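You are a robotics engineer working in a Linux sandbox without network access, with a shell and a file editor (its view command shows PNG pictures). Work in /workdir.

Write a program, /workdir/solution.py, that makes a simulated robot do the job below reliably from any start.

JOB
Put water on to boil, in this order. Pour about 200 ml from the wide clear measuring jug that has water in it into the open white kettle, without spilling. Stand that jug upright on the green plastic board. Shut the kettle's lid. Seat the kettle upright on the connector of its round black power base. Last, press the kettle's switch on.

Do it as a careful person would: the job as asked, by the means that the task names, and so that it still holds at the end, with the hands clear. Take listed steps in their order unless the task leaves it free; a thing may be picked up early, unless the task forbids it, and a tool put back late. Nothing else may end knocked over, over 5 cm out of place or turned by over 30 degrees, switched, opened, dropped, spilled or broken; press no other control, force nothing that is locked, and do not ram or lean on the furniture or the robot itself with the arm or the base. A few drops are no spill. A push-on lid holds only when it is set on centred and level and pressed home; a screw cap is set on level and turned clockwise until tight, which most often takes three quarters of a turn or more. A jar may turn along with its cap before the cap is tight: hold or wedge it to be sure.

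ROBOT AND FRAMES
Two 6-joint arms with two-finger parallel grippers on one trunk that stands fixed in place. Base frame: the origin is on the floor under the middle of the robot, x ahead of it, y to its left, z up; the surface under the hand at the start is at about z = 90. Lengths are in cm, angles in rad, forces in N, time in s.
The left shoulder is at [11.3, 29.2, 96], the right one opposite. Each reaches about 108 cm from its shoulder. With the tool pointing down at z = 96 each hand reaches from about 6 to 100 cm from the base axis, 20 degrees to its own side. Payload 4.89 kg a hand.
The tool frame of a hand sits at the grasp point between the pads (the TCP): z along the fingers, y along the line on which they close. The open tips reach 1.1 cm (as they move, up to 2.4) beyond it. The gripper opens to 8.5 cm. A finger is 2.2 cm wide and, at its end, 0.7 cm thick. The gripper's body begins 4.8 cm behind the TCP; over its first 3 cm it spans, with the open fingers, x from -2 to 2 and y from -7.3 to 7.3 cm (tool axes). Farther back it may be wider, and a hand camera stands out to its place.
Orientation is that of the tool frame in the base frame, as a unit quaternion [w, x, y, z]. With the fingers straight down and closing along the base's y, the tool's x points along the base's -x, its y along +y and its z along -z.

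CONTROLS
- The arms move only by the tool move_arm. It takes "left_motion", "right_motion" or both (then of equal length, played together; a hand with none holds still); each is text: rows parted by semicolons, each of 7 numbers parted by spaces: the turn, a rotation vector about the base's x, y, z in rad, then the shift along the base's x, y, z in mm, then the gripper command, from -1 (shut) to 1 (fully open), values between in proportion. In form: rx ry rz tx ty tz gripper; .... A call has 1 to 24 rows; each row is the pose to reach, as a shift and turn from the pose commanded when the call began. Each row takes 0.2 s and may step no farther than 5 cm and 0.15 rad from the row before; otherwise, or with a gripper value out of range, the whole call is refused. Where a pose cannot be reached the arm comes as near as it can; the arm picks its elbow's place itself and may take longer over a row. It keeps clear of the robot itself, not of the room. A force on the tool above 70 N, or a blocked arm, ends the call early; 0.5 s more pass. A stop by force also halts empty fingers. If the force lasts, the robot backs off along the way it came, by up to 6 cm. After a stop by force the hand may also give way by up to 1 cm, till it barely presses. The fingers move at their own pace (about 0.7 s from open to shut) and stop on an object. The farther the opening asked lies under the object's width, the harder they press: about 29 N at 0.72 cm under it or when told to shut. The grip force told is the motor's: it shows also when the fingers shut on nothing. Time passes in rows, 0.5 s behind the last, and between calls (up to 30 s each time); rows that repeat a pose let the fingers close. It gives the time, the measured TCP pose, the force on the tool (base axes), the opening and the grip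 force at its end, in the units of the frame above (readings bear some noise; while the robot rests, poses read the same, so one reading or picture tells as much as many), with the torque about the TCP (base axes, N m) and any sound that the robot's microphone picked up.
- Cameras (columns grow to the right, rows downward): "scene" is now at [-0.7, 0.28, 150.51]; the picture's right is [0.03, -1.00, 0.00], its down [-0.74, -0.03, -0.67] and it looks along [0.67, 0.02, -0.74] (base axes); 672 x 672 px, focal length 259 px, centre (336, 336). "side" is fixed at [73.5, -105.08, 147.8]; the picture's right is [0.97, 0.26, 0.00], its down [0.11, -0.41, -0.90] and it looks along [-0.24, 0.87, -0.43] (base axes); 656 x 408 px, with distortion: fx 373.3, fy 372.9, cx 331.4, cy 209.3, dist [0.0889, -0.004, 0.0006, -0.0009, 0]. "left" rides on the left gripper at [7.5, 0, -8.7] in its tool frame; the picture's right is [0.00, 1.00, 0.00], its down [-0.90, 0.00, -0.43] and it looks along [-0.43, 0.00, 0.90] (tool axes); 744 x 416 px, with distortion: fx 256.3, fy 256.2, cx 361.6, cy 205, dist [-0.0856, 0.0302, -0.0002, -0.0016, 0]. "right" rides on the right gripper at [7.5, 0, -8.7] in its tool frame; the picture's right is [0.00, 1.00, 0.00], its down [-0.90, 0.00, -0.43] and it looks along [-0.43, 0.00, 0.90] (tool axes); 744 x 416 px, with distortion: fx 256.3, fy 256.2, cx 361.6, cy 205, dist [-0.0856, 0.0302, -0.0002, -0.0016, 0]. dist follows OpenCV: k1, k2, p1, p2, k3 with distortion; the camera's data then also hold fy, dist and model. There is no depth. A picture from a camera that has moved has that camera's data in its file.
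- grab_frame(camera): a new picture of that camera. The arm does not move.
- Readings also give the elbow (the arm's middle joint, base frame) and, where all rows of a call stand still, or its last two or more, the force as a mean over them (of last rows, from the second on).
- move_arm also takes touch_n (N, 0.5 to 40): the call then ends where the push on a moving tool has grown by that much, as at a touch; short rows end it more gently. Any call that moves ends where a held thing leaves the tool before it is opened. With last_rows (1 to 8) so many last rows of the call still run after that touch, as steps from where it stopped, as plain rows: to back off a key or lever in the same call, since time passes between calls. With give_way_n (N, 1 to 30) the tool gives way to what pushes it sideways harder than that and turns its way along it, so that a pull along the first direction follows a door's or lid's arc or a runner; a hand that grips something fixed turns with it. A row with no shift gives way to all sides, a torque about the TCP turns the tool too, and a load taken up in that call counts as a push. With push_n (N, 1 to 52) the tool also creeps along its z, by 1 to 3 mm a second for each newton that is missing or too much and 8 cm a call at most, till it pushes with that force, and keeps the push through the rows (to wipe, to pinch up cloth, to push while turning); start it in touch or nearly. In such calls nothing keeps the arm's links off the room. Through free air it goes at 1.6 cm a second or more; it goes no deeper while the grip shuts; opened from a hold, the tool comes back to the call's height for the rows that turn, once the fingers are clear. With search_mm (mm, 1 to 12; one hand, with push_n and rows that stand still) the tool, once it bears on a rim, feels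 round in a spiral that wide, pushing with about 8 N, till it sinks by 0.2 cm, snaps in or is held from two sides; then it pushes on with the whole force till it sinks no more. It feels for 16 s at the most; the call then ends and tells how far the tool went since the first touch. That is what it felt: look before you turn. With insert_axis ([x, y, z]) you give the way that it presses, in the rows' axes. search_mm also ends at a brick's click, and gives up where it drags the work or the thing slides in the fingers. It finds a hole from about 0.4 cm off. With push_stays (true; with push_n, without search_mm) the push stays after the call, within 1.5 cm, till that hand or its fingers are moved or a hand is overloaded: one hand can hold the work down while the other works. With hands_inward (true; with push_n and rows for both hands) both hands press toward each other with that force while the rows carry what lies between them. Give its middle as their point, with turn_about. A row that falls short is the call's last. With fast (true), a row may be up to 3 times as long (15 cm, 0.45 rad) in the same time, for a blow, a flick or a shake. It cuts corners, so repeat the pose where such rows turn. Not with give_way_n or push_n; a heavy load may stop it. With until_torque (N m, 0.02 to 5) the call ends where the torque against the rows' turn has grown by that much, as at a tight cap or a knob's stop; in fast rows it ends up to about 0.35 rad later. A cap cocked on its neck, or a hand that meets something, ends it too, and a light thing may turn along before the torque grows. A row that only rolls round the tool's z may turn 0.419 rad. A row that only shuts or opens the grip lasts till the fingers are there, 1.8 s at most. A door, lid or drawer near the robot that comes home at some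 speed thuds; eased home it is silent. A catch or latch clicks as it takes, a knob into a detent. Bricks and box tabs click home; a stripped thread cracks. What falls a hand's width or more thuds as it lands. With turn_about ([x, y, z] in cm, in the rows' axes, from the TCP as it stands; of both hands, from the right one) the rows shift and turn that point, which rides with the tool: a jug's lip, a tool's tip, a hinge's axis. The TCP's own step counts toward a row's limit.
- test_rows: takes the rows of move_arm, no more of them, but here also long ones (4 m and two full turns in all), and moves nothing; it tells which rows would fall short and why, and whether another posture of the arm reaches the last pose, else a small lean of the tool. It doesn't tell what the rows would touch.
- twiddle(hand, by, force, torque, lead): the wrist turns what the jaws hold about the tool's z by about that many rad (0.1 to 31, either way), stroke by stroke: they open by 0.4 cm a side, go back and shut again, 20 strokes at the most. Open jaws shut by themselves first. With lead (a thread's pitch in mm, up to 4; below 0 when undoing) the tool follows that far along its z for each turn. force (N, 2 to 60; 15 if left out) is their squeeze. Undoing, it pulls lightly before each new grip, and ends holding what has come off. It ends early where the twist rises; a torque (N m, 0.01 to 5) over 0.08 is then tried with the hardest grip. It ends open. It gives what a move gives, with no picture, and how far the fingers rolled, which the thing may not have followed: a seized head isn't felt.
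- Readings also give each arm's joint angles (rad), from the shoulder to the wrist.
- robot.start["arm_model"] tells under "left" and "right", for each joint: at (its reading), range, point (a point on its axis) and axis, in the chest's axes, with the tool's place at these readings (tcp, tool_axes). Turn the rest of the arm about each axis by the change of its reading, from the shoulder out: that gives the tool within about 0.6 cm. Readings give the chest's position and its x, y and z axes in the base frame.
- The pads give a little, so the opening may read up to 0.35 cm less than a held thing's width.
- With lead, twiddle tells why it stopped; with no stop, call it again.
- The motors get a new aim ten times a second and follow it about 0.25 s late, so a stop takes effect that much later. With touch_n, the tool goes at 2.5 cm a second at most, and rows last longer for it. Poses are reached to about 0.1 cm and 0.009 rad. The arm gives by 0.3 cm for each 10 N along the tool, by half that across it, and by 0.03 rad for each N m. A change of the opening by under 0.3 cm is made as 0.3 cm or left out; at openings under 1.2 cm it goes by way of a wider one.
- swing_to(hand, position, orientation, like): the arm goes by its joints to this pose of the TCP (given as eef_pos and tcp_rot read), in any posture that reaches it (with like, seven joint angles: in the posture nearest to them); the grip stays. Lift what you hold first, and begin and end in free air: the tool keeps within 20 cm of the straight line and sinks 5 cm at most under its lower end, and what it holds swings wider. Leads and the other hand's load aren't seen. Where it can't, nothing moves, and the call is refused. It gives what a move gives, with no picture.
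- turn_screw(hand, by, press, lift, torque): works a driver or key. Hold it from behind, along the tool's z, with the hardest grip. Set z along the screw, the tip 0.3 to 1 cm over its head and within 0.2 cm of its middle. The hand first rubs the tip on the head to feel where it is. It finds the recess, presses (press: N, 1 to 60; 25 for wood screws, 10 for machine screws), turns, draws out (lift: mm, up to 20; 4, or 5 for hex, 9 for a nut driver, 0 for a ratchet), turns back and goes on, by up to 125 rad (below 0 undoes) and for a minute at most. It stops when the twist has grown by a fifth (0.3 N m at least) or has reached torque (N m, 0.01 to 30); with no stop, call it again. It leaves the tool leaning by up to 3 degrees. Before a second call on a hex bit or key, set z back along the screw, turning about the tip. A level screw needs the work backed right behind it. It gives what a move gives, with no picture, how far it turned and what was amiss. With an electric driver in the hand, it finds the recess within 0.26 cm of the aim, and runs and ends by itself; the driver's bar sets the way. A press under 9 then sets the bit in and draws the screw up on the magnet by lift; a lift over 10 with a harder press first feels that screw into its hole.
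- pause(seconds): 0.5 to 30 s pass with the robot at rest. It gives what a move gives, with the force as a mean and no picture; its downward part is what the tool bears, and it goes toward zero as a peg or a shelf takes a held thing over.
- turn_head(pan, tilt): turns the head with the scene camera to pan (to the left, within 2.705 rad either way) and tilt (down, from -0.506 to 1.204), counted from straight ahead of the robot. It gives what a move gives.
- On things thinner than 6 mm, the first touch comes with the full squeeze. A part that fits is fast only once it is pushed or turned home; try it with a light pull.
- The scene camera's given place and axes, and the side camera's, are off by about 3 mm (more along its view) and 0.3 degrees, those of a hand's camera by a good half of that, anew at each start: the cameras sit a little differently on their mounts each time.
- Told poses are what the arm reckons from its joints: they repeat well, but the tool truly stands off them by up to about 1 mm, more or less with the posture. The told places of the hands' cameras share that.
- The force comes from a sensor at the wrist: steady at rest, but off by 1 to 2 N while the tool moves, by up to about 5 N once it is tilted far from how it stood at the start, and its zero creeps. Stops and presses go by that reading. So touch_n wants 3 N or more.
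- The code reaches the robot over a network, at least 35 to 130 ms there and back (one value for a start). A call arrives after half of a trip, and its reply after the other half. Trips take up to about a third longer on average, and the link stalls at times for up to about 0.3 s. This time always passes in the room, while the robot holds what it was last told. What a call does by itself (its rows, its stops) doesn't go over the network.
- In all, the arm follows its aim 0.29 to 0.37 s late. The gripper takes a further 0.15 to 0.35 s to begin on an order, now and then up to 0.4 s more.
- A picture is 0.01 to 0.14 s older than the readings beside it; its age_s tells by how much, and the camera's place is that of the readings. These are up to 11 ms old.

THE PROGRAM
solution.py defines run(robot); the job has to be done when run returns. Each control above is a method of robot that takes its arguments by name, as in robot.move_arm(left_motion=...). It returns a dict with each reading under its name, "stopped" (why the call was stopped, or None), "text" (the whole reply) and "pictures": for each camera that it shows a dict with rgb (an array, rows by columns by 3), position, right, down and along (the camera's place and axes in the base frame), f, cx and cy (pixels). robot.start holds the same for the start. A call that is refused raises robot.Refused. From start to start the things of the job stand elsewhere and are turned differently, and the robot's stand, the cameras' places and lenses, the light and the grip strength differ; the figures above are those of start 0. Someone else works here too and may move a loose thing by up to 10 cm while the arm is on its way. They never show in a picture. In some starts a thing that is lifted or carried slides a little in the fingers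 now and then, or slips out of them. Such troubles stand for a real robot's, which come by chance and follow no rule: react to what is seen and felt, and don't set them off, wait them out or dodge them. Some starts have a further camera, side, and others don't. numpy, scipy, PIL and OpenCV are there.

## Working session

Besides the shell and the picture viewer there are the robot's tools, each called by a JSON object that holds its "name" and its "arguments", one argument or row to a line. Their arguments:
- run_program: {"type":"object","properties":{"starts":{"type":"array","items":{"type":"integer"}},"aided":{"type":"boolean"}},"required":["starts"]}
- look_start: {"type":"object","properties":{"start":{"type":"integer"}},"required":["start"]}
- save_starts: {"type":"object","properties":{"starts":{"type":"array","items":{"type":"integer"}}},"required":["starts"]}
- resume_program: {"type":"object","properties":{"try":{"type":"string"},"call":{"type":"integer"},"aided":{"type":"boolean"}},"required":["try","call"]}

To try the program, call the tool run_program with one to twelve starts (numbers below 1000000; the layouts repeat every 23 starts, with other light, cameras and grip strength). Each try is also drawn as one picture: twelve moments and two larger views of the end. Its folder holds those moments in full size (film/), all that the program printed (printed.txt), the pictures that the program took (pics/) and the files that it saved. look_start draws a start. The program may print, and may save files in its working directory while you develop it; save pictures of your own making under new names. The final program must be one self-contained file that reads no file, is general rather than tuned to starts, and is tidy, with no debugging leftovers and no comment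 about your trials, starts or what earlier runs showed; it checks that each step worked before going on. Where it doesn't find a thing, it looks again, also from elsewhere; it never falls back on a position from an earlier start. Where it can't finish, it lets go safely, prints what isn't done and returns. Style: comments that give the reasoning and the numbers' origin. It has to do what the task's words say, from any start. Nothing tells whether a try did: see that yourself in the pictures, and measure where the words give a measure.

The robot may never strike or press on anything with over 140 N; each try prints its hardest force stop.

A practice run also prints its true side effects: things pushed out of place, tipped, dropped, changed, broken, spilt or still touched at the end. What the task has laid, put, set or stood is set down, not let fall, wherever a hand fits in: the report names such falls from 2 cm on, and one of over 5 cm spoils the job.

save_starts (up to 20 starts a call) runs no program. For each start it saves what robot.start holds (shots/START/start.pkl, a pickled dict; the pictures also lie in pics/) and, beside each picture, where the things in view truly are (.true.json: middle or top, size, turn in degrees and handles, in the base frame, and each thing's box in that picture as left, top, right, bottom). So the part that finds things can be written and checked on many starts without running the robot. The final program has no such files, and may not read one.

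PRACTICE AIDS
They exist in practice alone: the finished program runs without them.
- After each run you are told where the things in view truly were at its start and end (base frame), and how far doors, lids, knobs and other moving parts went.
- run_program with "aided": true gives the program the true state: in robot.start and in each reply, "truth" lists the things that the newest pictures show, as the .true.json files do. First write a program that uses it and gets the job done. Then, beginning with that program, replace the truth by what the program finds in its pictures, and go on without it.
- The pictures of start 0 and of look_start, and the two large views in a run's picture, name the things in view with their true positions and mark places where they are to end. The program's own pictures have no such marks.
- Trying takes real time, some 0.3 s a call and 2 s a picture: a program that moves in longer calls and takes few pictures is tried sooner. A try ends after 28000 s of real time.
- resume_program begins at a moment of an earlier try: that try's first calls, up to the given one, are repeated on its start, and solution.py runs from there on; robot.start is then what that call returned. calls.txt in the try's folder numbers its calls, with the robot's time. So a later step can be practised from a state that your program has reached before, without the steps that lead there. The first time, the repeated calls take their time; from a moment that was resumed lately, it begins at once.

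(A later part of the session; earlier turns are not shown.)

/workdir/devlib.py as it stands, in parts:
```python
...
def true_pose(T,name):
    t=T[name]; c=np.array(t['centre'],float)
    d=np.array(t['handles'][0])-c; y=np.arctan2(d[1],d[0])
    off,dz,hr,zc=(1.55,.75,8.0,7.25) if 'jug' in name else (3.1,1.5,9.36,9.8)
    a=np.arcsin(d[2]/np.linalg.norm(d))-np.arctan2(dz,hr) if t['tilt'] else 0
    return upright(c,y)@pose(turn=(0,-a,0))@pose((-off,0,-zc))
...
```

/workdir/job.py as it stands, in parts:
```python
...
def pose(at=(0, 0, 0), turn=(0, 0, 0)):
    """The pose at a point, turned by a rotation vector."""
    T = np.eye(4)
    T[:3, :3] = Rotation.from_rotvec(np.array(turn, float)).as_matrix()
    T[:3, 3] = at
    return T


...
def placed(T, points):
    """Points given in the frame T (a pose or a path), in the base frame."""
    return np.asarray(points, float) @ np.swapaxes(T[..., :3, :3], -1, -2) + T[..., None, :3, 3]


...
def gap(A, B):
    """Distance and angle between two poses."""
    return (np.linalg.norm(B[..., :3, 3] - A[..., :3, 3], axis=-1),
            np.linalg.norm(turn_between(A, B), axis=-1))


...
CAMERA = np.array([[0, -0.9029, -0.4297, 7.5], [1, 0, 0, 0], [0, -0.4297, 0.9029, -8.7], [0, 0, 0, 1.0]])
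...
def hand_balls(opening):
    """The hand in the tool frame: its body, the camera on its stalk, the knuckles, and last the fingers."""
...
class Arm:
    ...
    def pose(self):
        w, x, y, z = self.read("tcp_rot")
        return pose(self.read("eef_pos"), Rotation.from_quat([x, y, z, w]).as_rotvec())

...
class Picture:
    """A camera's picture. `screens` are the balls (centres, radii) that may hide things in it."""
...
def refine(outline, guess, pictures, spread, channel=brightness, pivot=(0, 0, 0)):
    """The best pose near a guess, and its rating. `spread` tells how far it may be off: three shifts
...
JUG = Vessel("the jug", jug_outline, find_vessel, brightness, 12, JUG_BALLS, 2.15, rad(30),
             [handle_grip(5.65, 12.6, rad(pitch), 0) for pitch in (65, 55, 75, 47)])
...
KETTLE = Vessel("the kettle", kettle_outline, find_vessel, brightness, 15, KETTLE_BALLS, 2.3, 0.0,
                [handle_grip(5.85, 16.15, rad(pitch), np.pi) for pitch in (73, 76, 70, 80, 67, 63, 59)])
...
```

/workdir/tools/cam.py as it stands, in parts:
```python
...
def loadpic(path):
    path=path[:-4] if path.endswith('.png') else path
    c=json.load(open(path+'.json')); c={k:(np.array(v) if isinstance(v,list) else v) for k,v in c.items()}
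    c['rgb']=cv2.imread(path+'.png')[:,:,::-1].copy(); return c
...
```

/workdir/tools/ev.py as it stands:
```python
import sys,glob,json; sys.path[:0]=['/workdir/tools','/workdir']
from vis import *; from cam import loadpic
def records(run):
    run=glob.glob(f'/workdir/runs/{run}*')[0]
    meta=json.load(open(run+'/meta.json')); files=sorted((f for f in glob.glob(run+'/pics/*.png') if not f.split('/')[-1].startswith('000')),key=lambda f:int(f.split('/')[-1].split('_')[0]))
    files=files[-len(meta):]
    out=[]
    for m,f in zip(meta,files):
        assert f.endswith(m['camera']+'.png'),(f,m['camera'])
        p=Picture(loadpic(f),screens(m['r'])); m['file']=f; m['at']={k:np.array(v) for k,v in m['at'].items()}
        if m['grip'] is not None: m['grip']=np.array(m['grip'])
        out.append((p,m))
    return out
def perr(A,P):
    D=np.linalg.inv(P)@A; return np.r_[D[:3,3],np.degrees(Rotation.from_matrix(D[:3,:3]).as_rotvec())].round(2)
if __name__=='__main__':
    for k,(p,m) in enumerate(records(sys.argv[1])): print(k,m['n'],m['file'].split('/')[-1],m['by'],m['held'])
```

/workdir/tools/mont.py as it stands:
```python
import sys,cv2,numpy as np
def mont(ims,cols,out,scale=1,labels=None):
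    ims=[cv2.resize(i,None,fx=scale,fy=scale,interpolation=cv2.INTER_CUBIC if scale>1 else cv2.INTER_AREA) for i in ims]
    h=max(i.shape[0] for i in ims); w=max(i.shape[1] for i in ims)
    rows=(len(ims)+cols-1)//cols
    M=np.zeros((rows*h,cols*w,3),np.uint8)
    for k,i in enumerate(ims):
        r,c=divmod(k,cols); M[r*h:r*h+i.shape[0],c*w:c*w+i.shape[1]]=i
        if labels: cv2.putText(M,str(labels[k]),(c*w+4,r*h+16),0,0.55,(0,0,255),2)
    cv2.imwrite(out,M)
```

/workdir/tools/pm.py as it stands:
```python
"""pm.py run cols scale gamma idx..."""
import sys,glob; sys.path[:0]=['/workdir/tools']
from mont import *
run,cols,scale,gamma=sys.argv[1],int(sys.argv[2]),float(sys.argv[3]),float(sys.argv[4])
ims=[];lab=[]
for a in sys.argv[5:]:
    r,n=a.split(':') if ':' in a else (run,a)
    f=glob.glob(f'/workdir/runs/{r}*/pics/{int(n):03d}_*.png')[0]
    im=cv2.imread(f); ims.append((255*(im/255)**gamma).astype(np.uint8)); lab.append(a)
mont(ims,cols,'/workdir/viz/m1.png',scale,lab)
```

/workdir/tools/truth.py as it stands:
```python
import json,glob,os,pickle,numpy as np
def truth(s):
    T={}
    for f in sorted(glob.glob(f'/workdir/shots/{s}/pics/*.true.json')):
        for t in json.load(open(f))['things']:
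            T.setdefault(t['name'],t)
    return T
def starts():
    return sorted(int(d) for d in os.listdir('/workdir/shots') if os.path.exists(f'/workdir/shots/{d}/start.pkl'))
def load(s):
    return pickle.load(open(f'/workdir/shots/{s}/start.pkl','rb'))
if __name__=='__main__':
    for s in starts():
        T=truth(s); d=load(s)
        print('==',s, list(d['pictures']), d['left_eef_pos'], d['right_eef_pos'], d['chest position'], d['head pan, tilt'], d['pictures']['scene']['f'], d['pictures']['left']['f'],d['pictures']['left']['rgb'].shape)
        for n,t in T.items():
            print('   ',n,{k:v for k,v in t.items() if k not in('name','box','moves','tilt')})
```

{"name": "run_program", "arguments": {
  "starts": [2300,2302,2303,2304,2305,2306,2309,2310,2311,2315,2319,2321]
}}

```text
start 2300: the program ran to its end; ended at 289 s after 127 calls; force stops 0; side effects: none; picture: runs/030_start2300/film.png
truly, at the start (base frame, cm): measuring jug middle [39.3, 2.1, 97.2], turned -85.0 degrees; kettle middle [47.4, 36.9, 99.8], turned 109.0 degrees; plastic board middle [44.0, -36.7, 90.5], turned -93.0 degrees; kettle lid middle [46.6, 38.9, 115.6], turned to 81.8 degrees (shut 0.0, open 82.0); kettle base middle [98.9, 17.9, 91.1], turned 24.0 degrees; kettle switch middle [55.7, 42.3, 92.2], turned to 0.0 degrees (shut 0.0, open 14.0)
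truly, at the end (base frame, cm): measuring jug middle [45.2, -35.5, 98.3], turned 46.0 degrees; kettle middle [96.4, 16.3, 101.8], turned -167.0 degrees; plastic board middle [44.0, -36.7, 90.5], turned -93.0 degrees; kettle lid middle [99.2, 16.3, 111.8], turned to -0.0 degrees (shut 0.0, open 82.0); kettle base middle [98.9, 17.9, 91.1], turned 24.0 degrees; kettle switch middle [91.9, 25.5, 93.8], turned to 14.0 degrees (shut 0.0, open 14.0)
truly, parts that move: kettle lid turns from 0 (shut) to 82 (open) degrees: 81.8 at the start, -0 to 81.8 on the way, -0 at the end; kettle switch turns from 0 (shut) to 14 (open) degrees: 0 at the start, 0 to 14 on the way, 14 at the end; dial turns from 0 (shut) to 355 (open) degrees: 0 at the start, 0 to 0 on the way, 0 at the end; top drawer slides from 0 (shut) to 420 (open) mm: 0 at the start, 0 to 0 on the way, 0 at the end; second drawer slides from 0 (shut) to 420 (open) mm: 0 at the start, 0 to 0 on the way, 0 at the end; blender speed dial turns from 0 (shut) to 120 (open) degrees: 0 at the start, 0 to 0 on the way, 0 at the end; kitchen scale tare button slides from 0 (shut) to 2 (open) mm: -0 at the start, -0 to -0 on the way, -0 at the end; blender drive turns from 0 (shut) to 180 (open) degrees: 0 at the start, 0 to 0 on the way, 0 at the end
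Poured about 198 of 254 ml.
The kettle is on.

start 2302: the program ran to its end; ended at 385 s after 144 calls; force stops 0; side effects: none; picture: runs/030_start2302/film.png
truly, at the start (base frame, cm): measuring jug middle [39.9, 8.7, 97.2], turned -150.0 degrees; kettle middle [44.3, 38.0, 99.8], turned -97.0 degrees; plastic board middle [43.8, -36.0, 90.5], turned -90.0 degrees; kettle lid middle [44.1, 35.8, 115.6], turned to 81.8 degrees (shut 0.0, open 82.0); kettle base middle [93.6, 4.2, 91.1], turned 86.0 degrees; kettle switch middle [34.4, 36.9, 92.2], turned to 0.0 degrees (shut 0.0, open 14.0)
truly, at the end (base frame, cm): measuring jug middle [42.9, -26.3, 98.3], turned 119.0 degrees; kettle middle [90.6, 3.8, 101.4], turned -170.0 degrees; plastic board middle [43.8, -36.0, 90.5], turned -90.0 degrees; kettle lid middle [93.4, 4.2, 111.5], turned to -0.0 degrees (shut 0.0, open 82.0); kettle base middle [93.6, 4.2, 91.1], turned 86.0 degrees; kettle switch middle [86.7, 12.8, 92.9], turned to 13.5 degrees (shut 0.0, open 14.0)
truly, parts that move: kettle lid turns from 0 (shut) to 82 (open) degrees: 81.8 at the start, -0 to 81.8 on the way, -0 at the end; kettle switch turns from 0 (shut) to 14 (open) degrees: 0 at the start, 0 to 14 on the way, 13.5 at the end; spray bottle trigger turns from 0 (shut) to 20 (open) degrees: -0 at the start, -0 to -0 on the way, -0 at the end; dial turns from 0 (shut) to 355 (open) degrees: 0 at the start, 0 to 0 on the way, 0 at the end; blender speed dial turns from 0 (shut) to 120 (open) degrees: 0 at the start, 0 to 0 on the way, 0 at the end; kitchen scale tare button slides from 0 (shut) to 2 (open) mm: -0 at the start, -0 to -0 on the way, -0 at the end; blender drive turns from 0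 (shut) to 180 (open) degrees: 0 at the start, 0 to 0 on the way, 0 at the end; top drawer slides from 0 (shut) to 420 (open) mm: 0 at the start, 0 to 0 on the way, 0 at the end
Poured about 196 of 264 ml.
The kettle is on.

start 2303: the program ran to its end; ended at 296 s after 123 calls; force stops 0; side effects: none; picture: runs/030_start2303/film.png
truly, at the start (base frame, cm): measuring jug middle [49.2, 14.1, 97.2], turned -67.0 degrees; kettle middle [47.4, 53.6, 99.8], turned 67.0 degrees; plastic board middle [50.2, -29.0, 90.5], turned -90.0 degrees; kettle lid middle [48.2, 55.6, 115.6], turned to 81.8 degrees (shut 0.0, open 82.0); kettle base middle [98.6, 11.1, 91.1], turned 163.0 degrees; kettle switch middle [57.3, 52.1, 92.2], turned to 0.0 degrees (shut 0.0, open 14.0)
truly, at the end (base frame, cm): measuring jug middle [51.3, -28.1, 98.3], turned 45.0 degrees; kettle middle [95.0, 11.5, 101.7], turned 180.0 degrees; plastic board middle [50.2, -29.0, 90.5], turned -90.0 degrees; kettle lid middle [96.9, 11.6, 112.0], turned to -0.0 degrees (shut 0.0, open 82.0); kettle base middle [98.6, 11.1, 91.1], turned 164.0 degrees; kettle switch middle [93.5, 20.9, 92.8], turned to 14.0 degrees (shut 0.0, open 14.0)
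truly, parts that move: kettle lid turns from 0 (shut) to 82 (open) degrees: 81.8 at the start, -0 to 81.8 on the way, -0 at the end; kettle switch turns from 0 (shut) to 14 (open) degrees: 0 at the start, 0 to 14 on the way, 14 at the end; dial turns from 0 (shut) to 355 (open) degrees: 0 at the start, 0 to 0 on the way, 0 at the end; top drawer slides from 0 (shut) to 420 (open) mm: 0 at the start, 0 to 0 on the way, 0 at the end; blender speed dial turns from 0 (shut) to 120 (open) degrees: 0 at the start, 0 to 0 on the way, 0 at the end; second drawer slides from 0 (shut) to 420 (open) mm: 0 at the start, 0 to 0 on the way, 0 at the end; kitchen scale tare button slides from 0 (shut) to 2 (open) mm: -0 at the start, -0 to -0 on the way, -0 at the end
Poured about 212 of 282 ml.
The kettle is on.

start 2304: the program ran to its end; ended at 301 s after 126 calls; force stops 0; side effects: none; picture: runs/030_start2304/film.png
truly, at the start (base frame, cm): measuring jug middle [49.9, -11.7, 97.2], turned 174.0 degrees; kettle middle [49.4, 23.2, 99.8], turned 100.0 degrees; plastic board middle [53.8, -41.0, 90.5], turned -90.0 degrees; kettle lid middle [49.0, 25.3, 115.6], turned to 81.8 degrees (shut 0.0, open 82.0); kettle base middle [98.0, 3.8, 91.1], turned -90.0 degrees; kettle switch middle [58.5, 27.2, 92.2], turned to 0.0 degrees (shut 0.0, open 14.0)
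truly, at the end (base frame, cm): measuring jug middle [52.2, -40.2, 98.3], turned 150.0 degrees; kettle middle [95.0, 3.8, 101.4], turned 180.0 degrees; plastic board middle [53.8, -41.0, 90.5], turned -90.0 degrees; kettle lid middle [97.8, 3.8, 111.5], turned to -0.0 degrees (shut 0.0, open 82.0); kettle base middle [98.0, 3.8, 91.1], turned -90.0 degrees; kettle switch middle [92.7, 13.4, 92.9], turned to 14.0 degrees (shut 0.0, open 14.0)
truly, parts that move: kettle lid turns from 0 (shut) to 82 (open) degrees: 81.8 at the start, -0 to 81.8 on the way, -0 at the end; kettle switch turns from 0 (shut) to 14 (open) degrees: 0 at the start, 0 to 14 on the way, 14 at the end; top drawer slides from 0 (shut) to 420 (open) mm: 0 at the start, 0 to 0 on the way, 0 at the end; dial turns from 0 (shut) to 355 (open) degrees: 0 at the start, 0 to 0 on the way, 0 at the end; blender speed dial turns from 0 (shut) to 120 (open) degrees: 0 at the start, 0 to 0 on the way, 0 at the end; blender drive turns from 0 (shut) to 180 (open) degrees: 0 at the start, 0 to 0 on the way, 0 at the end; kitchen scale tare button slides from 0 (shut) to 2 (open) mm: -0 at the start, -0 to -0 on the way, -0 at the end
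Poured about 206 of 242 ml.
The kettle is on.

start 2305: the program ran to its end; ended at 341 s after 145 calls; force stops 0; side effects: none; picture: runs/030_start2305/film.png
truly, at the start (base frame, cm): measuring jug middle [41.0, -15.0, 97.2], turned 171.0 degrees; kettle middle [46.5, 23.5, 99.8], turned -37.0 degrees; plastic board middle [46.1, -46.1, 90.5], turned -92.0 degrees; kettle lid middle [48.3, 22.2, 115.6], turned to 82.0 degrees (shut 0.0, open 82.0); kettle base middle [98.9, 15.8, 91.1], turned 173.0 degrees; kettle switch middle [42.7, 14.3, 92.2], turned to 0.0 degrees (shut 0.0, open 14.0)
truly, at the end (base frame, cm): measuring jug middle [46.2, -40.6, 98.3], turned 61.0 degrees; kettle middle [96.1, 14.7, 101.4], turned -160.0 degrees; plastic board middle [46.1, -46.1, 90.5], turned -92.0 degrees; kettle lid middle [98.7, 15.6, 111.5], turned to -0.0 degrees (shut 0.0, open 82.0); kettle base middle [98.9, 15.8, 91.1], turned 173.0 degrees; kettle switch middle [90.6, 22.8, 92.9], turned to 14.0 degrees (shut 0.0, open 14.0)
truly, parts that move: kettle lid turns from 0 (shut) to 82 (open) degrees: 82 at the start, -0 to 82 on the way, -0 at the end; kettle switch turns from 0 (shut) to 14 (open) degrees: 0 at the start, 0 to 14 on the way, 14 at the end; top drawer slides from 0 (shut) to 420 (open) mm: 0 at the start, 0 to 0 on the way, 0 at the end; dial turns from 0 (shut) to 355 (open) degrees: 0 at the start, 0 to 0 on the way, 0 at the end; blender speed dial turns from 0 (shut) to 120 (open) degrees: 0 at the start, 0 to 0 on the way, 0 at the end; blender drive turns from 0 (shut) to 180 (open) degrees: 0 at the start, 0 to 0 on the way, 0 at the end; kitchen scale tare button slides from 0 (shut) to 2 (open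) mm: -0 at the start, -0 to -0 on the way, -0 at the end; second drawer slides from 0 (shut) to 420 (open) mm: 0 at the start, 0 to 0 on the way, 0 at the end
Poured about 190 of 246 ml.
The kettle is on.

start 2306: the program ran to its end; ended at 295 s after 125 calls; force stops 0; side effects: none; picture: runs/030_start2306/film.png
truly, at the start (base frame, cm): measuring jug middle [43.8, 12.4, 97.2], turned -18.0 degrees; kettle middle [46.4, 41.4, 99.8], turned 179.0 degrees; plastic board middle [44.4, -29.9, 90.5], turned -91.0 degrees; kettle lid middle [44.2, 41.4, 115.6], turned to 81.8 degrees (shut 0.0, open 82.0); kettle base middle [92.8, 11.2, 91.1], turned -76.0 degrees; kettle switch middle [44.1, 51.1, 92.2], turned to 0.0 degrees (shut 0.0, open 14.0)
truly, at the end (base frame, cm): measuring jug middle [45.3, -28.8, 98.3], turned 45.0 degrees; kettle middle [89.7, 11.3, 101.4], turned -180.0 degrees; plastic board middle [44.4, -29.9, 90.5], turned -91.0 degrees; kettle lid middle [92.5, 11.2, 111.5], turned to -0.0 degrees (shut 0.0, open 82.0); kettle base middle [92.8, 11.2, 91.1], turned -76.0 degrees; kettle switch middle [87.3, 20.8, 92.9], turned to 14.0 degrees (shut 0.0, open 14.0)
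truly, parts that move: kettle lid turns from 0 (shut) to 82 (open) degrees: 81.8 at the start, -0 to 81.8 on the way, -0 at the end; kettle switch turns from 0 (shut) to 14 (open) degrees: 0 at the start, 0 to 14 on the way, 14 at the end; dial turns from 0 (shut) to 355 (open) degrees: 0 at the start, 0 to 0 on the way, 0 at the end; blender speed dial turns from 0 (shut) to 120 (open) degrees: 0 at the start, 0 to 0 on the way, 0 at the end; blender drive turns from 0 (shut) to 180 (open) degrees: 0 at the start, 0 to 0 on the way, 0 at the end; top drawer slides from 0 (shut) to 420 (open) mm: 0 at the start, 0 to 0 on the way, 0 at the end; second drawer slides from 0 (shut) to 420 (open) mm: 0 at the start, 0 to 0 on the way, 0 at the end; kitchen scale tare button slides from 0 (shut) to 2 (open) mm: -0 at the start, -0 to -0 on the way, -0 at the end
Poured about 210 of 268 ml.
The kettle is on.

start 2309: the program ran to its end; ended at 320 s after 138 calls; force stops 0; side effects: none; picture: runs/030_start2309/film.png
truly, at the start (base frame, cm): measuring jug middle [46.8, 1.3, 97.2], turned 164.0 degrees; kettle middle [44.2, 30.9, 99.8], turned -84.0 degrees; plastic board middle [47.5, -40.9, 90.5], turned -92.0 degrees; kettle lid middle [44.5, 28.7, 115.6], turned to 81.8 degrees (shut 0.0, open 82.0); kettle base middle [97.6, 7.5, 91.1], turned -152.0 degrees; kettle switch middle [34.8, 27.6, 92.2], turned to 0.0 degrees (shut 0.0, open 14.0)
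truly, at the end (base frame, cm): measuring jug middle [48.0, -39.8, 98.3], turned 59.0 degrees; kettle middle [94.6, 7.0, 101.4], turned -170.0 degrees; plastic board middle [47.5, -40.9, 90.5], turned -92.0 degrees; kettle lid middle [97.3, 7.4, 111.5], turned to -0.0 degrees (shut 0.0, open 82.0); kettle base middle [97.6, 7.5, 91.1], turned -152.0 degrees; kettle switch middle [90.6, 16.0, 92.9], turned to 14.0 degrees (shut 0.0, open 14.0)
truly, parts that move: kettle lid turns from 0 (shut) to 82 (open) degrees: 81.8 at the start, -0 to 81.8 on the way, -0 at the end; kettle switch turns from 0 (shut) to 14 (open) degrees: 0 at the start, 0 to 14 on the way, 14 at the end; dial turns from 0 (shut) to 355 (open) degrees: 0 at the start, 0 to 0 on the way, 0 at the end; blender speed dial turns from 0 (shut) to 120 (open) degrees: 0 at the start, 0 to 0 on the way, 0 at the end; blender drive turns from 0 (shut) to 180 (open) degrees: 0 at the start, 0 to 0 on the way, 0 at the end; kitchen scale tare button slides from 0 (shut) to 2 (open) mm: -0 at the start, -0 to -0 on the way, -0 at the end; top drawer slides from 0 (shut) to 420 (open) mm: 0 at the start, 0 to 0 on the way, 0 at the end; second drawer slides from 0 (shut) to 420 (open) mm: 0 at the start, 0 to 0 on the way, 0 at the end
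Poured about 202 of 262 ml.
The kettle is on.

start 2310: the program ran to its end; ended at 337 s after 144 calls; force stops 0; side effects: none; picture: runs/030_start2310/film.png
truly, at the start (base frame, cm): measuring jug middle [47.6, -3.7, 97.2], turned -17.0 degrees; kettle middle [44.3, 22.5, 99.8], turned -134.0 degrees; plastic board middle [48.8, -36.0, 90.5], turned -90.0 degrees; kettle lid middle [42.9, 20.9, 115.6], turned to 81.8 degrees (shut 0.0, open 82.0); kettle base middle [97.5, 14.1, 91.1], turned -16.0 degrees; kettle switch middle [35.7, 27.5, 92.2], turned to 0.0 degrees (shut 0.0, open 14.0)
truly, at the end (base frame, cm): measuring jug middle [49.3, -34.6, 98.3], turned 60.0 degrees; kettle middle [94.4, 13.7, 101.4], turned -170.0 degrees; plastic board middle [48.8, -36.0, 90.5], turned -90.0 degrees; kettle lid middle [97.2, 14.1, 111.5], turned to -0.0 degrees (shut 0.0, open 82.0); kettle base middle [97.5, 14.1, 91.1], turned -16.0 degrees; kettle switch middle [90.4, 22.6, 92.9], turned to 14.0 degrees (shut 0.0, open 14.0)
truly, parts that move: kettle lid turns from 0 (shut) to 82 (open) degrees: 81.8 at the start, -0 to 81.8 on the way, -0 at the end; kettle switch turns from 0 (shut) to 14 (open) degrees: 0 at the start, 0 to 14 on the way, 14 at the end; top drawer slides from 0 (shut) to 420 (open) mm: 0 at the start, 0 to 0 on the way, 0 at the end; dial turns from 0 (shut) to 355 (open) degrees: 0 at the start, 0 to 0 on the way, 0 at the end; blender speed dial turns from 0 (shut) to 120 (open) degrees: 0 at the start, 0 to 0 on the way, 0 at the end; second drawer slides from 0 (shut) to 420 (open) mm: 0 at the start, 0 to 0 on the way, 0 at the end
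Poured about 202 of 242 ml.
The kettle is on.

start 2311: the program ran to its end; ended at 278 s after 121 calls; force stops 0; side effects: none; picture: runs/030_start2311/film.png
truly, at the start (base frame, cm): measuring jug middle [41.5, -7.1, 97.2], turned -38.0 degrees; kettle middle [40.0, 14.7, 99.8], turned 166.0 degrees; plastic board middle [42.0, -41.1, 90.5], turned -91.0 degrees; kettle lid middle [37.9, 15.2, 115.6], turned to 81.8 degrees (shut 0.0, open 82.0); kettle base middle [91.6, 3.5, 91.1], turned 121.0 degrees; kettle switch middle [40.0, 24.7, 92.2], turned to 0.0 degrees (shut 0.0, open 14.0)
truly, at the end (base frame, cm): measuring jug middle [43.3, -42.2, 98.3], turned -31.0 degrees; kettle middle [87.6, 3.6, 101.9], turned -170.0 degrees; plastic board middle [42.0, -41.1, 90.5], turned -91.0 degrees; kettle lid middle [89.4, 4.7, 112.2], turned to -0.0 degrees (shut 0.0, open 82.0); kettle base middle [91.6, 3.5, 91.1], turned 121.0 degrees; kettle switch middle [84.6, 12.1, 92.5], turned to 14.0 degrees (shut 0.0, open 14.0)
truly, parts that move: kettle lid turns from 0 (shut) to 82 (open) degrees: 81.8 at the start, -0 to 81.8 on the way, -0 at the end; kettle switch turns from 0 (shut) to 14 (open) degrees: 0 at the start, 0 to 14 on the way, 14 at the end; top drawer slides from 0 (shut) to 420 (open) mm: 0 at the start, 0 to 0 on the way, 0 at the end; dial turns from 0 (shut) to 355 (open) degrees: 0 at the start, 0 to 0 on the way, 0 at the end; second drawer slides from 0 (shut) to 420 (open) mm: 0 at the start, 0 to 0 on the way, 0 at the end; blender speed dial turns from 0 (shut) to 120 (open) degrees: 0 at the start, 0 to 0 on the way, 0 at the end; kitchen scale tare button slides from 0 (shut) to 2 (open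) mm: -0 at the start, -0 to -0 on the way, -0 at the end; blender drive turns from 0 (shut) to 180 (open) degrees: 0 at the start, 0 to 0 on the way, 0 at the end
Poured about 214 of 284 ml.
The kettle is on.

start 2315: the program ran to its end; ended at 569 s after 215 calls; force stops 0; side effects: none; picture: runs/030_start2315/film.png
truly, at the start (base frame, cm): measuring jug middle [43.7, -9.6, 97.2], turned -79.0 degrees; kettle middle [44.8, 31.9, 99.8], turned -84.0 degrees; plastic board middle [48.8, -41.0, 90.5], turned -90.0 degrees; kettle lid middle [45.1, 29.7, 115.6], turned to 81.8 degrees (shut 0.0, open 82.0); kettle base middle [92.2, 6.4, 91.1], turned -4.0 degrees; kettle switch middle [35.4, 28.5, 92.2], turned to 0.0 degrees (shut 0.0, open 14.0)
truly, at the end (base frame, cm): measuring jug middle [49.2, -38.8, 98.3], turned 61.0 degrees; kettle middle [89.1, 6.4, 101.4], turned 180.0 degrees; plastic board middle [48.8, -41.0, 90.5], turned -90.0 degrees; kettle lid middle [91.9, 6.4, 111.5], turned to -0.0 degrees (shut 0.0, open 82.0); kettle base middle [92.2, 6.4, 91.1], turned -4.0 degrees; kettle switch middle [86.8, 16.0, 92.9], turned to 14.0 degrees (shut 0.0, open 14.0)
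truly, parts that move: kettle lid turns from 0 (shut) to 82 (open) degrees: 81.8 at the start, -0 to 81.8 on the way, -0 at the end; kettle switch turns from 0 (shut) to 14 (open) degrees: 0 at the start, 0 to 14 on the way, 14 at the end; top drawer slides from 0 (shut) to 420 (open) mm: 0 at the start, 0 to 0 on the way, 0 at the end; dial turns from 0 (shut) to 355 (open) degrees: 0 at the start, 0 to 0 on the way, 0 at the end; blender speed dial turns from 0 (shut) to 120 (open) degrees: 0 at the start, 0 to 0 on the way, 0 at the end; blender drive turns from 0 (shut) to 180 (open) degrees: 0 at the start, 0 to 0 on the way, 0 at the end; kitchen scale tare button slides from 0 (shut) to 2 (open) mm: -0 at the start, -0 to -0 on the way, -0 at the end; second drawer slides from 0 (shut) to 420 (open) mm: 0 at the start, 0 to 0 on the way, 0 at the end
Going on from a new look: the jug has slid in the fingers.
Poured about 200 of 248 ml.
Going on from a new look: the jug has slid in the fingers.
Going on from a new look: the jug has slid in the fingers.
Going on from a new look: the kettle has slipped out of the fingers.
The kettle is on.

start 2319: the program ran to its end; ended at 327 s after 141 calls; force stops 0; side effects: none; picture: runs/030_start2319/film.png
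truly, at the start (base frame, cm): measuring jug middle [42.8, 0.1, 97.2], turned 2.0 degrees; kettle middle [44.2, 49.2, 99.8], turned 73.0 degrees; plastic board middle [48.8, -36.0, 90.5], turned -90.0 degrees; kettle lid middle [44.8, 51.3, 115.6], turned to 81.8 degrees (shut 0.0, open 82.0); kettle base middle [95.1, 6.0, 91.1], turned 83.0 degrees; kettle switch middle [54.2, 48.7, 92.2], turned to 0.0 degrees (shut 0.0, open 14.0)
truly, at the end (base frame, cm): measuring jug middle [49.8, -34.1, 98.3], turned 60.0 degrees; kettle middle [91.9, 6.1, 101.4], turned 180.0 degrees; plastic board middle [48.8, -36.0, 90.5], turned -90.0 degrees; kettle lid middle [94.7, 6.0, 111.5], turned to -0.0 degrees (shut 0.0, open 82.0); kettle base middle [95.1, 6.0, 91.1], turned 83.0 degrees; kettle switch middle [89.6, 15.6, 92.9], turned to 14.0 degrees (shut 0.0, open 14.0)
truly, parts that move: kettle lid turns from 0 (shut) to 82 (open) degrees: 81.8 at the start, -0 to 81.8 on the way, -0 at the end; kettle switch turns from 0 (shut) to 14 (open) degrees: 0 at the start, 0 to 14 on the way, 14 at the end; dial turns from 0 (shut) to 355 (open) degrees: 0 at the start, 0 to 0 on the way, 0 at the end; top drawer slides from 0 (shut) to 420 (open) mm: 0 at the start, 0 to 0 on the way, 0 at the end; blender speed dial turns from 0 (shut) to 120 (open) degrees: 0 at the start, 0 to 0 on the way, 0 at the end; kitchen scale tare button slides from 0 (shut) to 2 (open) mm: -0 at the start, -0 to -0 on the way, -0 at the end; second drawer slides from 0 (shut) to 420 (open) mm: 0 at the start, 0 to 0 on the way, 0 at the end
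Poured about 204 of 238 ml.
Going on from a new look: the fingers have missed the handle of the kettle.
The kettle is on.

start 2321: the program ran to its end; ended at 373 s after 146 calls; force stops 0; side effects: none; picture: runs/030_start2321/film.png
truly, at the start (base frame, cm): measuring jug middle [41.5, -1.6, 97.2], turned 43.0 degrees; kettle middle [45.4, 42.5, 99.8], turned -18.0 degrees; plastic board middle [43.6, -33.6, 90.5], turned 90.0 degrees; kettle lid middle [47.5, 41.9, 115.6], turned to 81.8 degrees (shut 0.0, open 82.0); kettle base middle [96.1, 21.4, 91.1], turned -12.0 degrees; kettle switch middle [44.7, 32.6, 92.2], turned to 0.0 degrees (shut 0.0, open 14.0)
truly, at the end (base frame, cm): measuring jug middle [44.1, -32.3, 98.3], turned 76.0 degrees; kettle middle [93.2, 21.0, 101.4], turned -170.0 degrees; plastic board middle [43.6, -33.6, 90.5], turned 90.0 degrees; kettle lid middle [95.9, 21.4, 111.5], turned to -0.0 degrees (shut 0.0, open 82.0); kettle base middle [96.1, 21.4, 91.1], turned -12.0 degrees; kettle switch middle [89.2, 30.0, 92.9], turned to 14.0 degrees (shut 0.0, open 14.0)
truly, parts that move: kettle lid turns from 0 (shut) to 82 (open) degrees: 81.8 at the start, -0 to 81.8 on the way, -0 at the end; kettle switch turns from 0 (shut) to 14 (open) degrees: 0 at the start, 0 to 14 on the way, 14 at the end; dial turns from 0 (shut) to 355 (open) degrees: 0 at the start, 0 to 0 on the way, 0 at the end; top drawer slides from 0 (shut) to 420 (open) mm: 0 at the start, 0 to 0 on the way, 0 at the end; blender speed dial turns from 0 (shut) to 120 (open) degrees: 0 at the start, 0 to 0 on the way, 0 at the end; kitchen scale tare button slides from 0 (shut) to 2 (open) mm: -0 at the start, -0 to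 -0 on the way, -0 at the end; blender drive turns from 0 (shut) to 180 (open) degrees: 0 at the start, 0 to 0 on the way, 0 at the end; second drawer slides from 0 (shut) to 420 (open) mm: 0 at the start, 0 to 0 on the way, 0 at the end
Going on from a new look: the jug has slid in the fingers.
Poured about 200 of 280 ml.
Going on from a new look: the kettle has slid in the fingers.
The kettle is on.
```

View /workdir/runs/030_start2311/film.png

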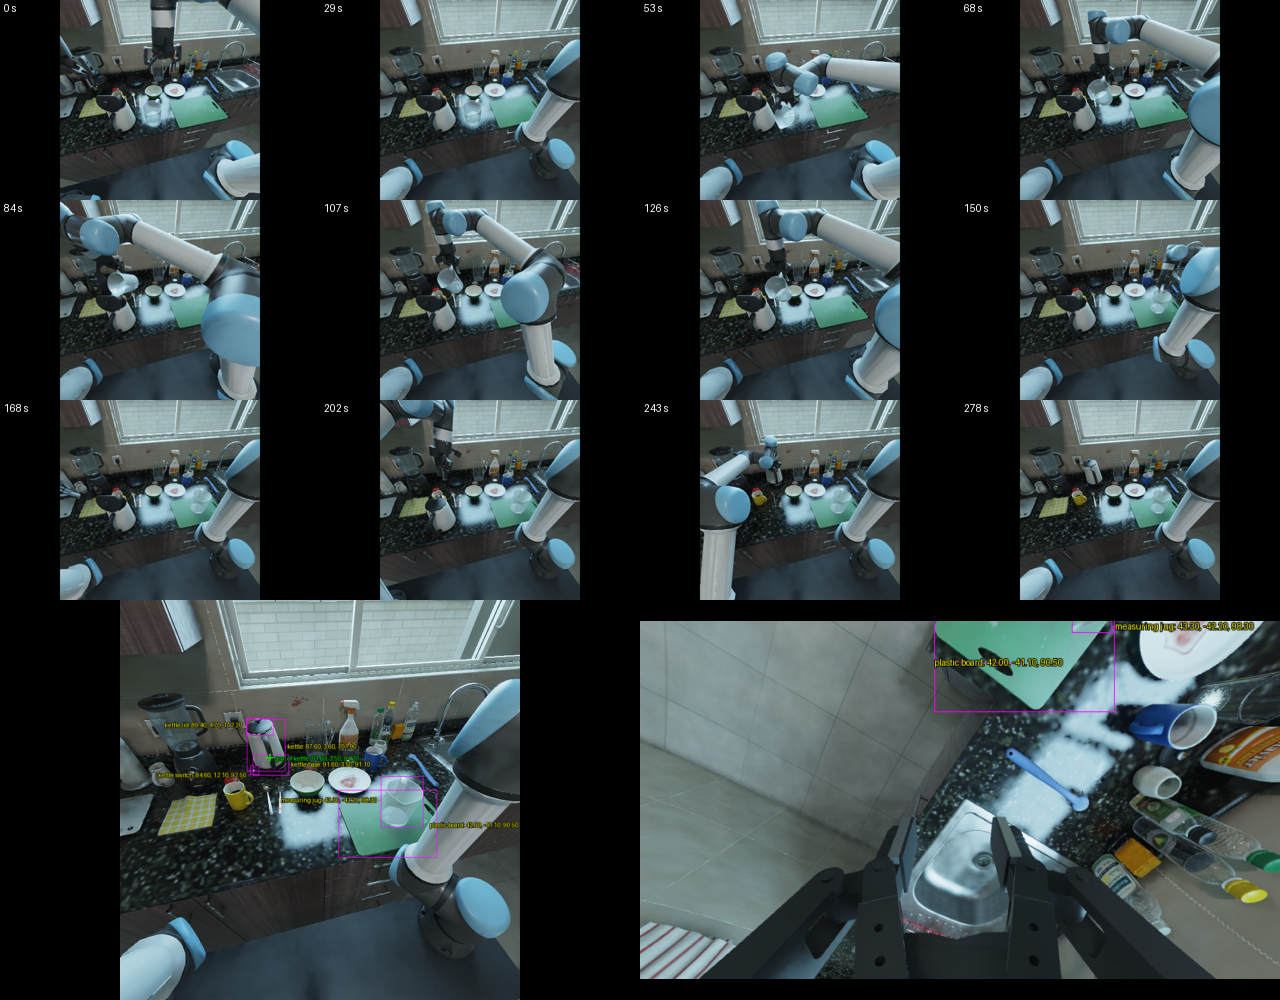

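```bash
cd /workdir; for s in 2319 2315; do ls runs/030_start$s/pics/*.png | sed 's/.*\///; s/.png//' | tail -26 | tr '\n' ' '; echo; done; sed -n 88,125p runs/030_start2319/calls.txt | tr '\n' ';'
```

```text
082_scene 084_left 085_scene 091_left 093_left 094_scene 097_left 103_left 107_left 110_left 114_left 115_scene 120_left 123_left 129_left 130_scene 133_left 136_left 140_left 142_left 144_left 147_left 149_left 151_left 157_left 160_left 
163_scene 165_left 166_scene 171_left 174_left 175_scene 178_left 183_left 187_left 190_left 192_left 193_scene 196_left 199_left 202_left 208_left 209_scene 212_left 215_left 218_left 220_left 222_left 225_left 227_left 232_left 235_left 
88 194.7 s move_arm;89 194.8 s grab_frame;90 196.2 s move_arm;91 198.0 s move_arm;92 198.1 s grab_frame;93 210.4 s move_arm;94 214.5 s move_arm;95 214.6 s grab_frame;96 214.7 s grab_frame;97 217.5 s move_arm;98 222.7 s move_arm;99 227.8 s move_arm;100 227.9 s grab_frame;101 230.1 s move_arm;102 234.8 s move_arm;103 234.8 s grab_frame;104 237.1 s move_arm;105 238.4 s move_arm;106 240.9 s move_arm;107 247.1 s move_arm;108 247.2 s grab_frame;109 247.3 s grab_frame;110 249.9 s move_arm;111 251.6 s move_arm;112 251.7 s grab_frame;113 253.7 s move_arm;114 258.6 s move_arm;115 258.7 s grab_frame;116 261.8 s move_arm;117 264.8 s move_arm;118 264.8 s grab_frame;119 268.1 s move_arm;120 268.2 s grab_frame;121 272.0 s move_arm;122 272.1 s grab_frame;123 275.6 s move_arm;124 275.7 s grab_frame;125 279.6 s move_arm;
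```

```bash
cd /workdir; python tools/pm.py 030_start2319 3 0.8 0.8 114 120 123 129 133 136 030_start2315:199 030_start2315:202 030_start2315:208; sed -n 168,186p runs/030_start2315/calls.txt | tr '\n' ';'
```

```text
168 461.9 s move_arm;169 461.9 s grab_frame;170 462.0 s grab_frame;171 465.8 s move_arm;172 467.5 s move_arm;173 467.5 s grab_frame;174 469.9 s move_arm;175 474.6 s move_arm;176 474.6 s grab_frame;177 477.5 s move_arm;178 479.7 s move_arm;179 479.7 s grab_frame;180 482.4 s move_arm;181 484.6 s move_arm;182 487.0 s move_arm;183 494.4 s move_arm;184 494.5 s grab_frame;185 494.5 s grab_frame;186 498.0 s move_arm;
```

View /workdir/viz/m1.png

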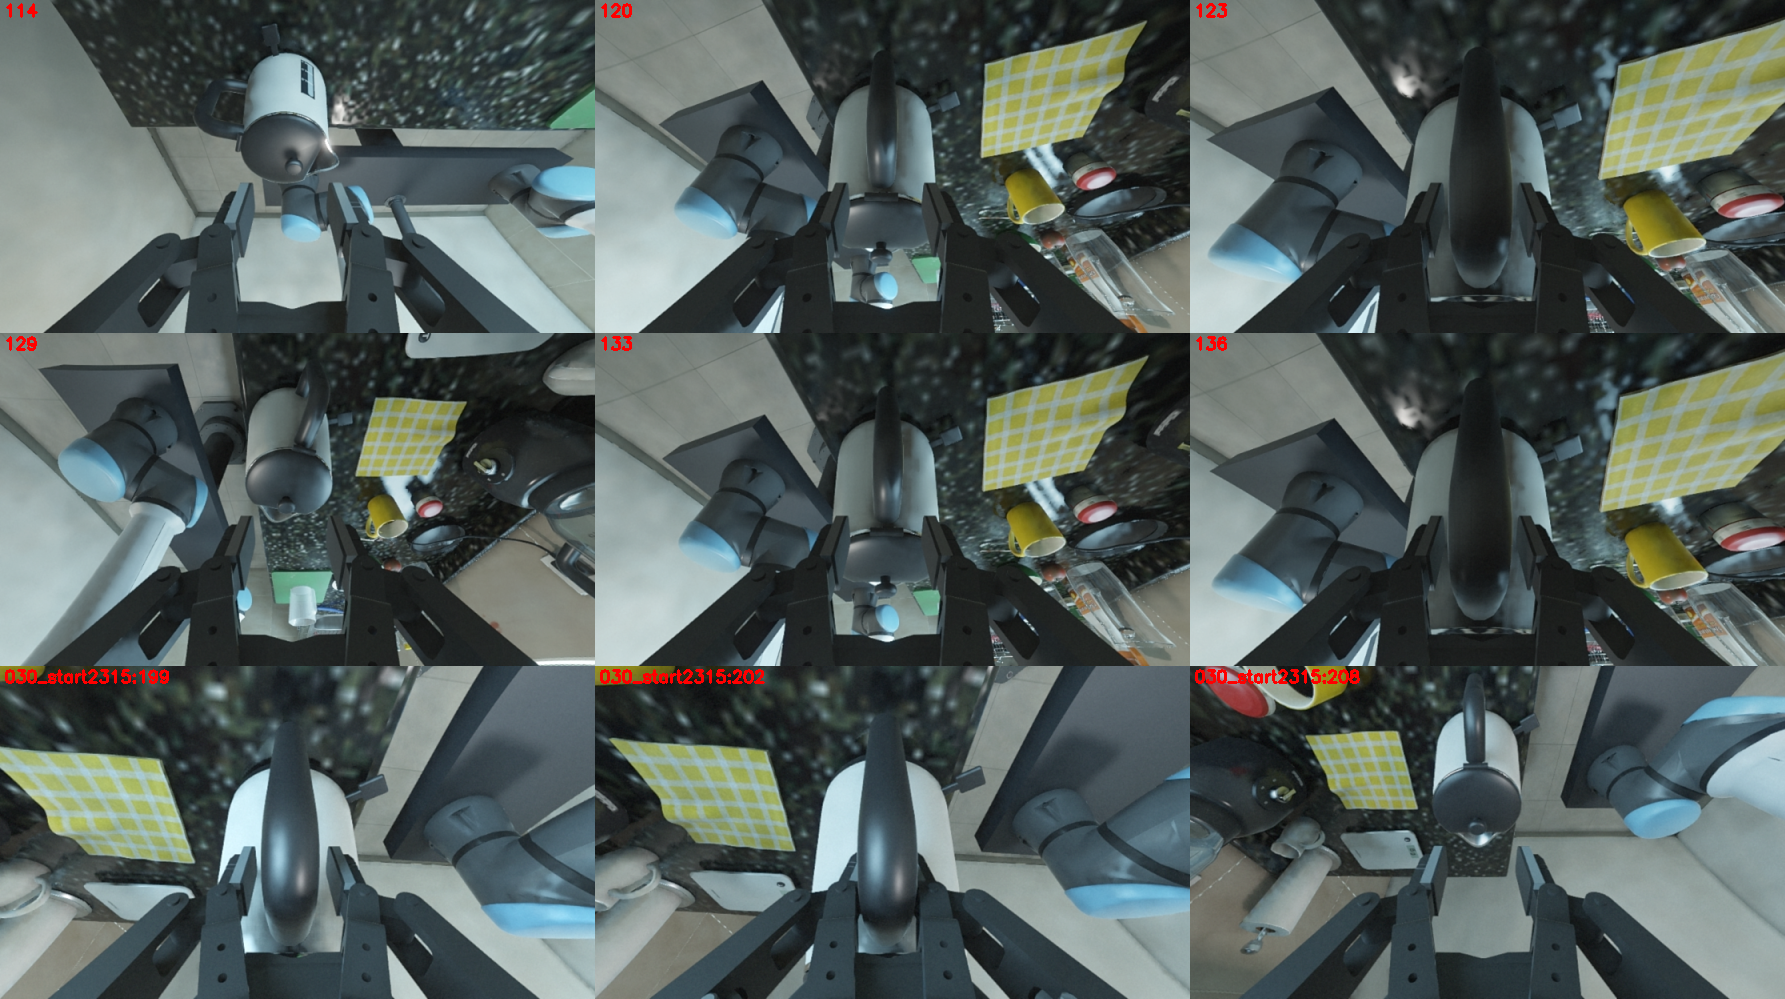

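```bash
cd /workdir/tools; export OMP_NUM_THREADS=1; (python mockjob.py r 100 135 > /tmp/r1.txt 2>&1 &) ; (python mockjob.py r 135 170 > /tmp/r2.txt 2>&1 &); cat > takecheck.py <<'E'
from ev import *
import truth as TR
def tool_of(p):
    C=pose(p.eye); C[:3,:3]=p.axes.T; T=C@np.linalg.inv(CAMERA); T[:3,:3]=Rotation.from_matrix(T[:3,:3]).as_matrix(); return T
K=true_pose(TR.truth(19),'kettle'); d=load(0)
for a,b in ((120,123),(133,136)):
    P=[]
    for n in (a,b):
        D=loadpic(glob.glob(f'/workdir/runs/030_start2319/pics/{n}_*.png')[0]); p=Picture(D,(np.zeros((0,3)),np.zeros(0))); T=tool_of(p)
        hb=hand_balls(4.5); p.screens=(placed(T,hb[:,:3]),hb[:,3]); P.append(p)
    at=refine(kettle_outline,K,P[:1],(.4,.4,0,0,0,.04))
    seen=refine(kettle_outline,at[0],P[1:],(.2,.2,0,0,0,.02))
    print(a,perr(at[0],K),round(at[1],2),b,perr(seen[0],K),round(seen[1],2),(np.linalg.inv(K)@T)[:3,3], (np.linalg.inv(seen[0])@T)[:3,3])
R=[]
for run in sorted(glob.glob('/workdir/runs/02[67]*')):
    rec=records(run.split('/')[-1])
    for k,(p,m) in enumerate(rec[1:],1):
        if m['by'][-1]=='take' and rec[k-1][1]['by'][-1]=='take':
            v=JUG if m['lid'] else KETTLE; s,r=refine(v.outline,m['at'][v.name],[p],(.2,.2,0,0,0,.02)); R.append((v.name[4:7],round(r,2),round(gap(s,m['at'][v.name])[0],2)))
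print(sorted(R))
E
python takecheck.py
```

```text
120 [ 0.4  -0.09  0.    0.    0.    0.41] 0.4 123 [ 0.36 -0.06  0.    0.    0.    0.56] 0.4 [ 8.   -0.01 16.21] [ 7.64 -0.03 16.21]
133 [ 0.39 -0.1   0.    0.    0.    0.29] 0.41 136 [ 0.38 -0.09  0.    0.    0.    0.45] 0.4 [ 7.97 -0.08 16.24] [ 7.58 -0.04 16.24]
[('jug', np.float64(0.21), np.float64(0.17)), ('jug', np.float64(0.21), np.float64(0.25)), ('jug', np.float64(0.23), np.float64(0.13)), ('jug', np.float64(0.23), np.float64(0.2)), ('jug', np.float64(0.24), np.float64(0.11)), ('jug', np.float64(0.24), np.float64(0.11)), ('jug', np.float64(0.24), np.float64(0.12)), ('jug', np.float64(0.24), np.float64(0.19)), ('jug', np.float64(0.24), np.float64(0.23)), ('jug', np.float64(0.25), np.float64(0.23)), ('jug', np.float64(0.26), np.float64(0.09)), ('jug', np.float64(0.26), np.float64(0.13)), ('jug', np.float64(0.26), np.float64(0.26)), ('jug', np.float64(0.27), np.float64(0.06)), ('jug', np.float64(0.27), np.float64(0.21)), ('jug', np.float64(0.28), np.float64(0.29)), ('jug', np.float64(0.29), np.float64(0.13)), ('jug', np.float64(0.29), np.float64(0.19)), ('jug', np.float64(0.31), np.float64(0.07)), ('jug', np.float64(0.31), np.float64(0.07)), ('jug', np.float64(0.32), np.float64(0.13)), ('jug', np.float64(0.33), np.float64(0.11)), ('jug', np.float64(0.34), np.float64(0.07)), ('jug', np.float64(0.34), np.float64(0.14)), ('jug', np.float64(0.35), np.float64(0.07)), ('jug', np.float64(0.35), np.float64(0.09)), ('jug', np.float64(0.36), np.float64(0.01)), ('jug', np.float64(0.38), np.float64(0.1)), ('jug', np.float64(0.39), np.float64(0.09)), ('jug', np.float64(0.4), np.float64(0.08)), ('jug', np.float64(0.41), np.float64(0.04)), ('jug', np.float64(0.41), np.float64(0.07)), ('jug', np.float64(0.43), np.float64(0.02)), ('jug',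 np.float64(0.43), np.float64(0.07)), ('jug', np.float64(0.44), np.float64(0.05)), ('jug', np.float64(0.46), np.float64(0.02)), ('ket', np.float64(0.16), np.float64(0.35)), ('ket', np.float64(0.17), np.float64(0.05)), ('ket', np.float64(0.26), np.float64(0.04)), ('ket', np.float64(0.31), np.float64(0.08)), ('ket', np.float64(0.33), np.float64(0.02)), ('ket', np.float64(0.33), np.float64(0.04)), ('ket', np.float64(0.34), np.float64(0.03)), ('ket', np.float64(0.34), np.float64(0.06)), ('ket', np.float64(0.35), np.float64(0.07)), ('ket', np.float64(0.36), np.float64(0.04)), ('ket', np.float64(0.38), np.float64(0.04)), ('ket', np.float64(0.41), np.float64(0.02)), ('ket', np.float64(0.41), np.float64(0.06)), ('ket', np.float64(0.42), np.float64(0.02)), ('ket', np.float64(0.43), np.float64(0.01)), ('ket', np.float64(0.43), np.float64(0.03)), ('ket', np.float64(0.43), np.float64(0.04)), ('ket', np.float64(0.44), np.float64(0.05)), ('ket', np.float64(0.44), np.float64(0.05)), ('ket', np.float64(0.44), np.float64(0.06)), ('ket', np.float64(0.45), np.float64(0.01)), ('ket', np.float64(0.46), np.float64(0.03)), ('ket', np.float64(0.46), np.float64(0.05)), ('ket', np.float64(0.46), np.float64(0.05)), ('ket', np.float64(0.47), np.float64(0.01)), ('ket', np.float64(0.48), np.float64(0.03)), ('ket', np.float64(0.48), np.float64(0.04))]
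```

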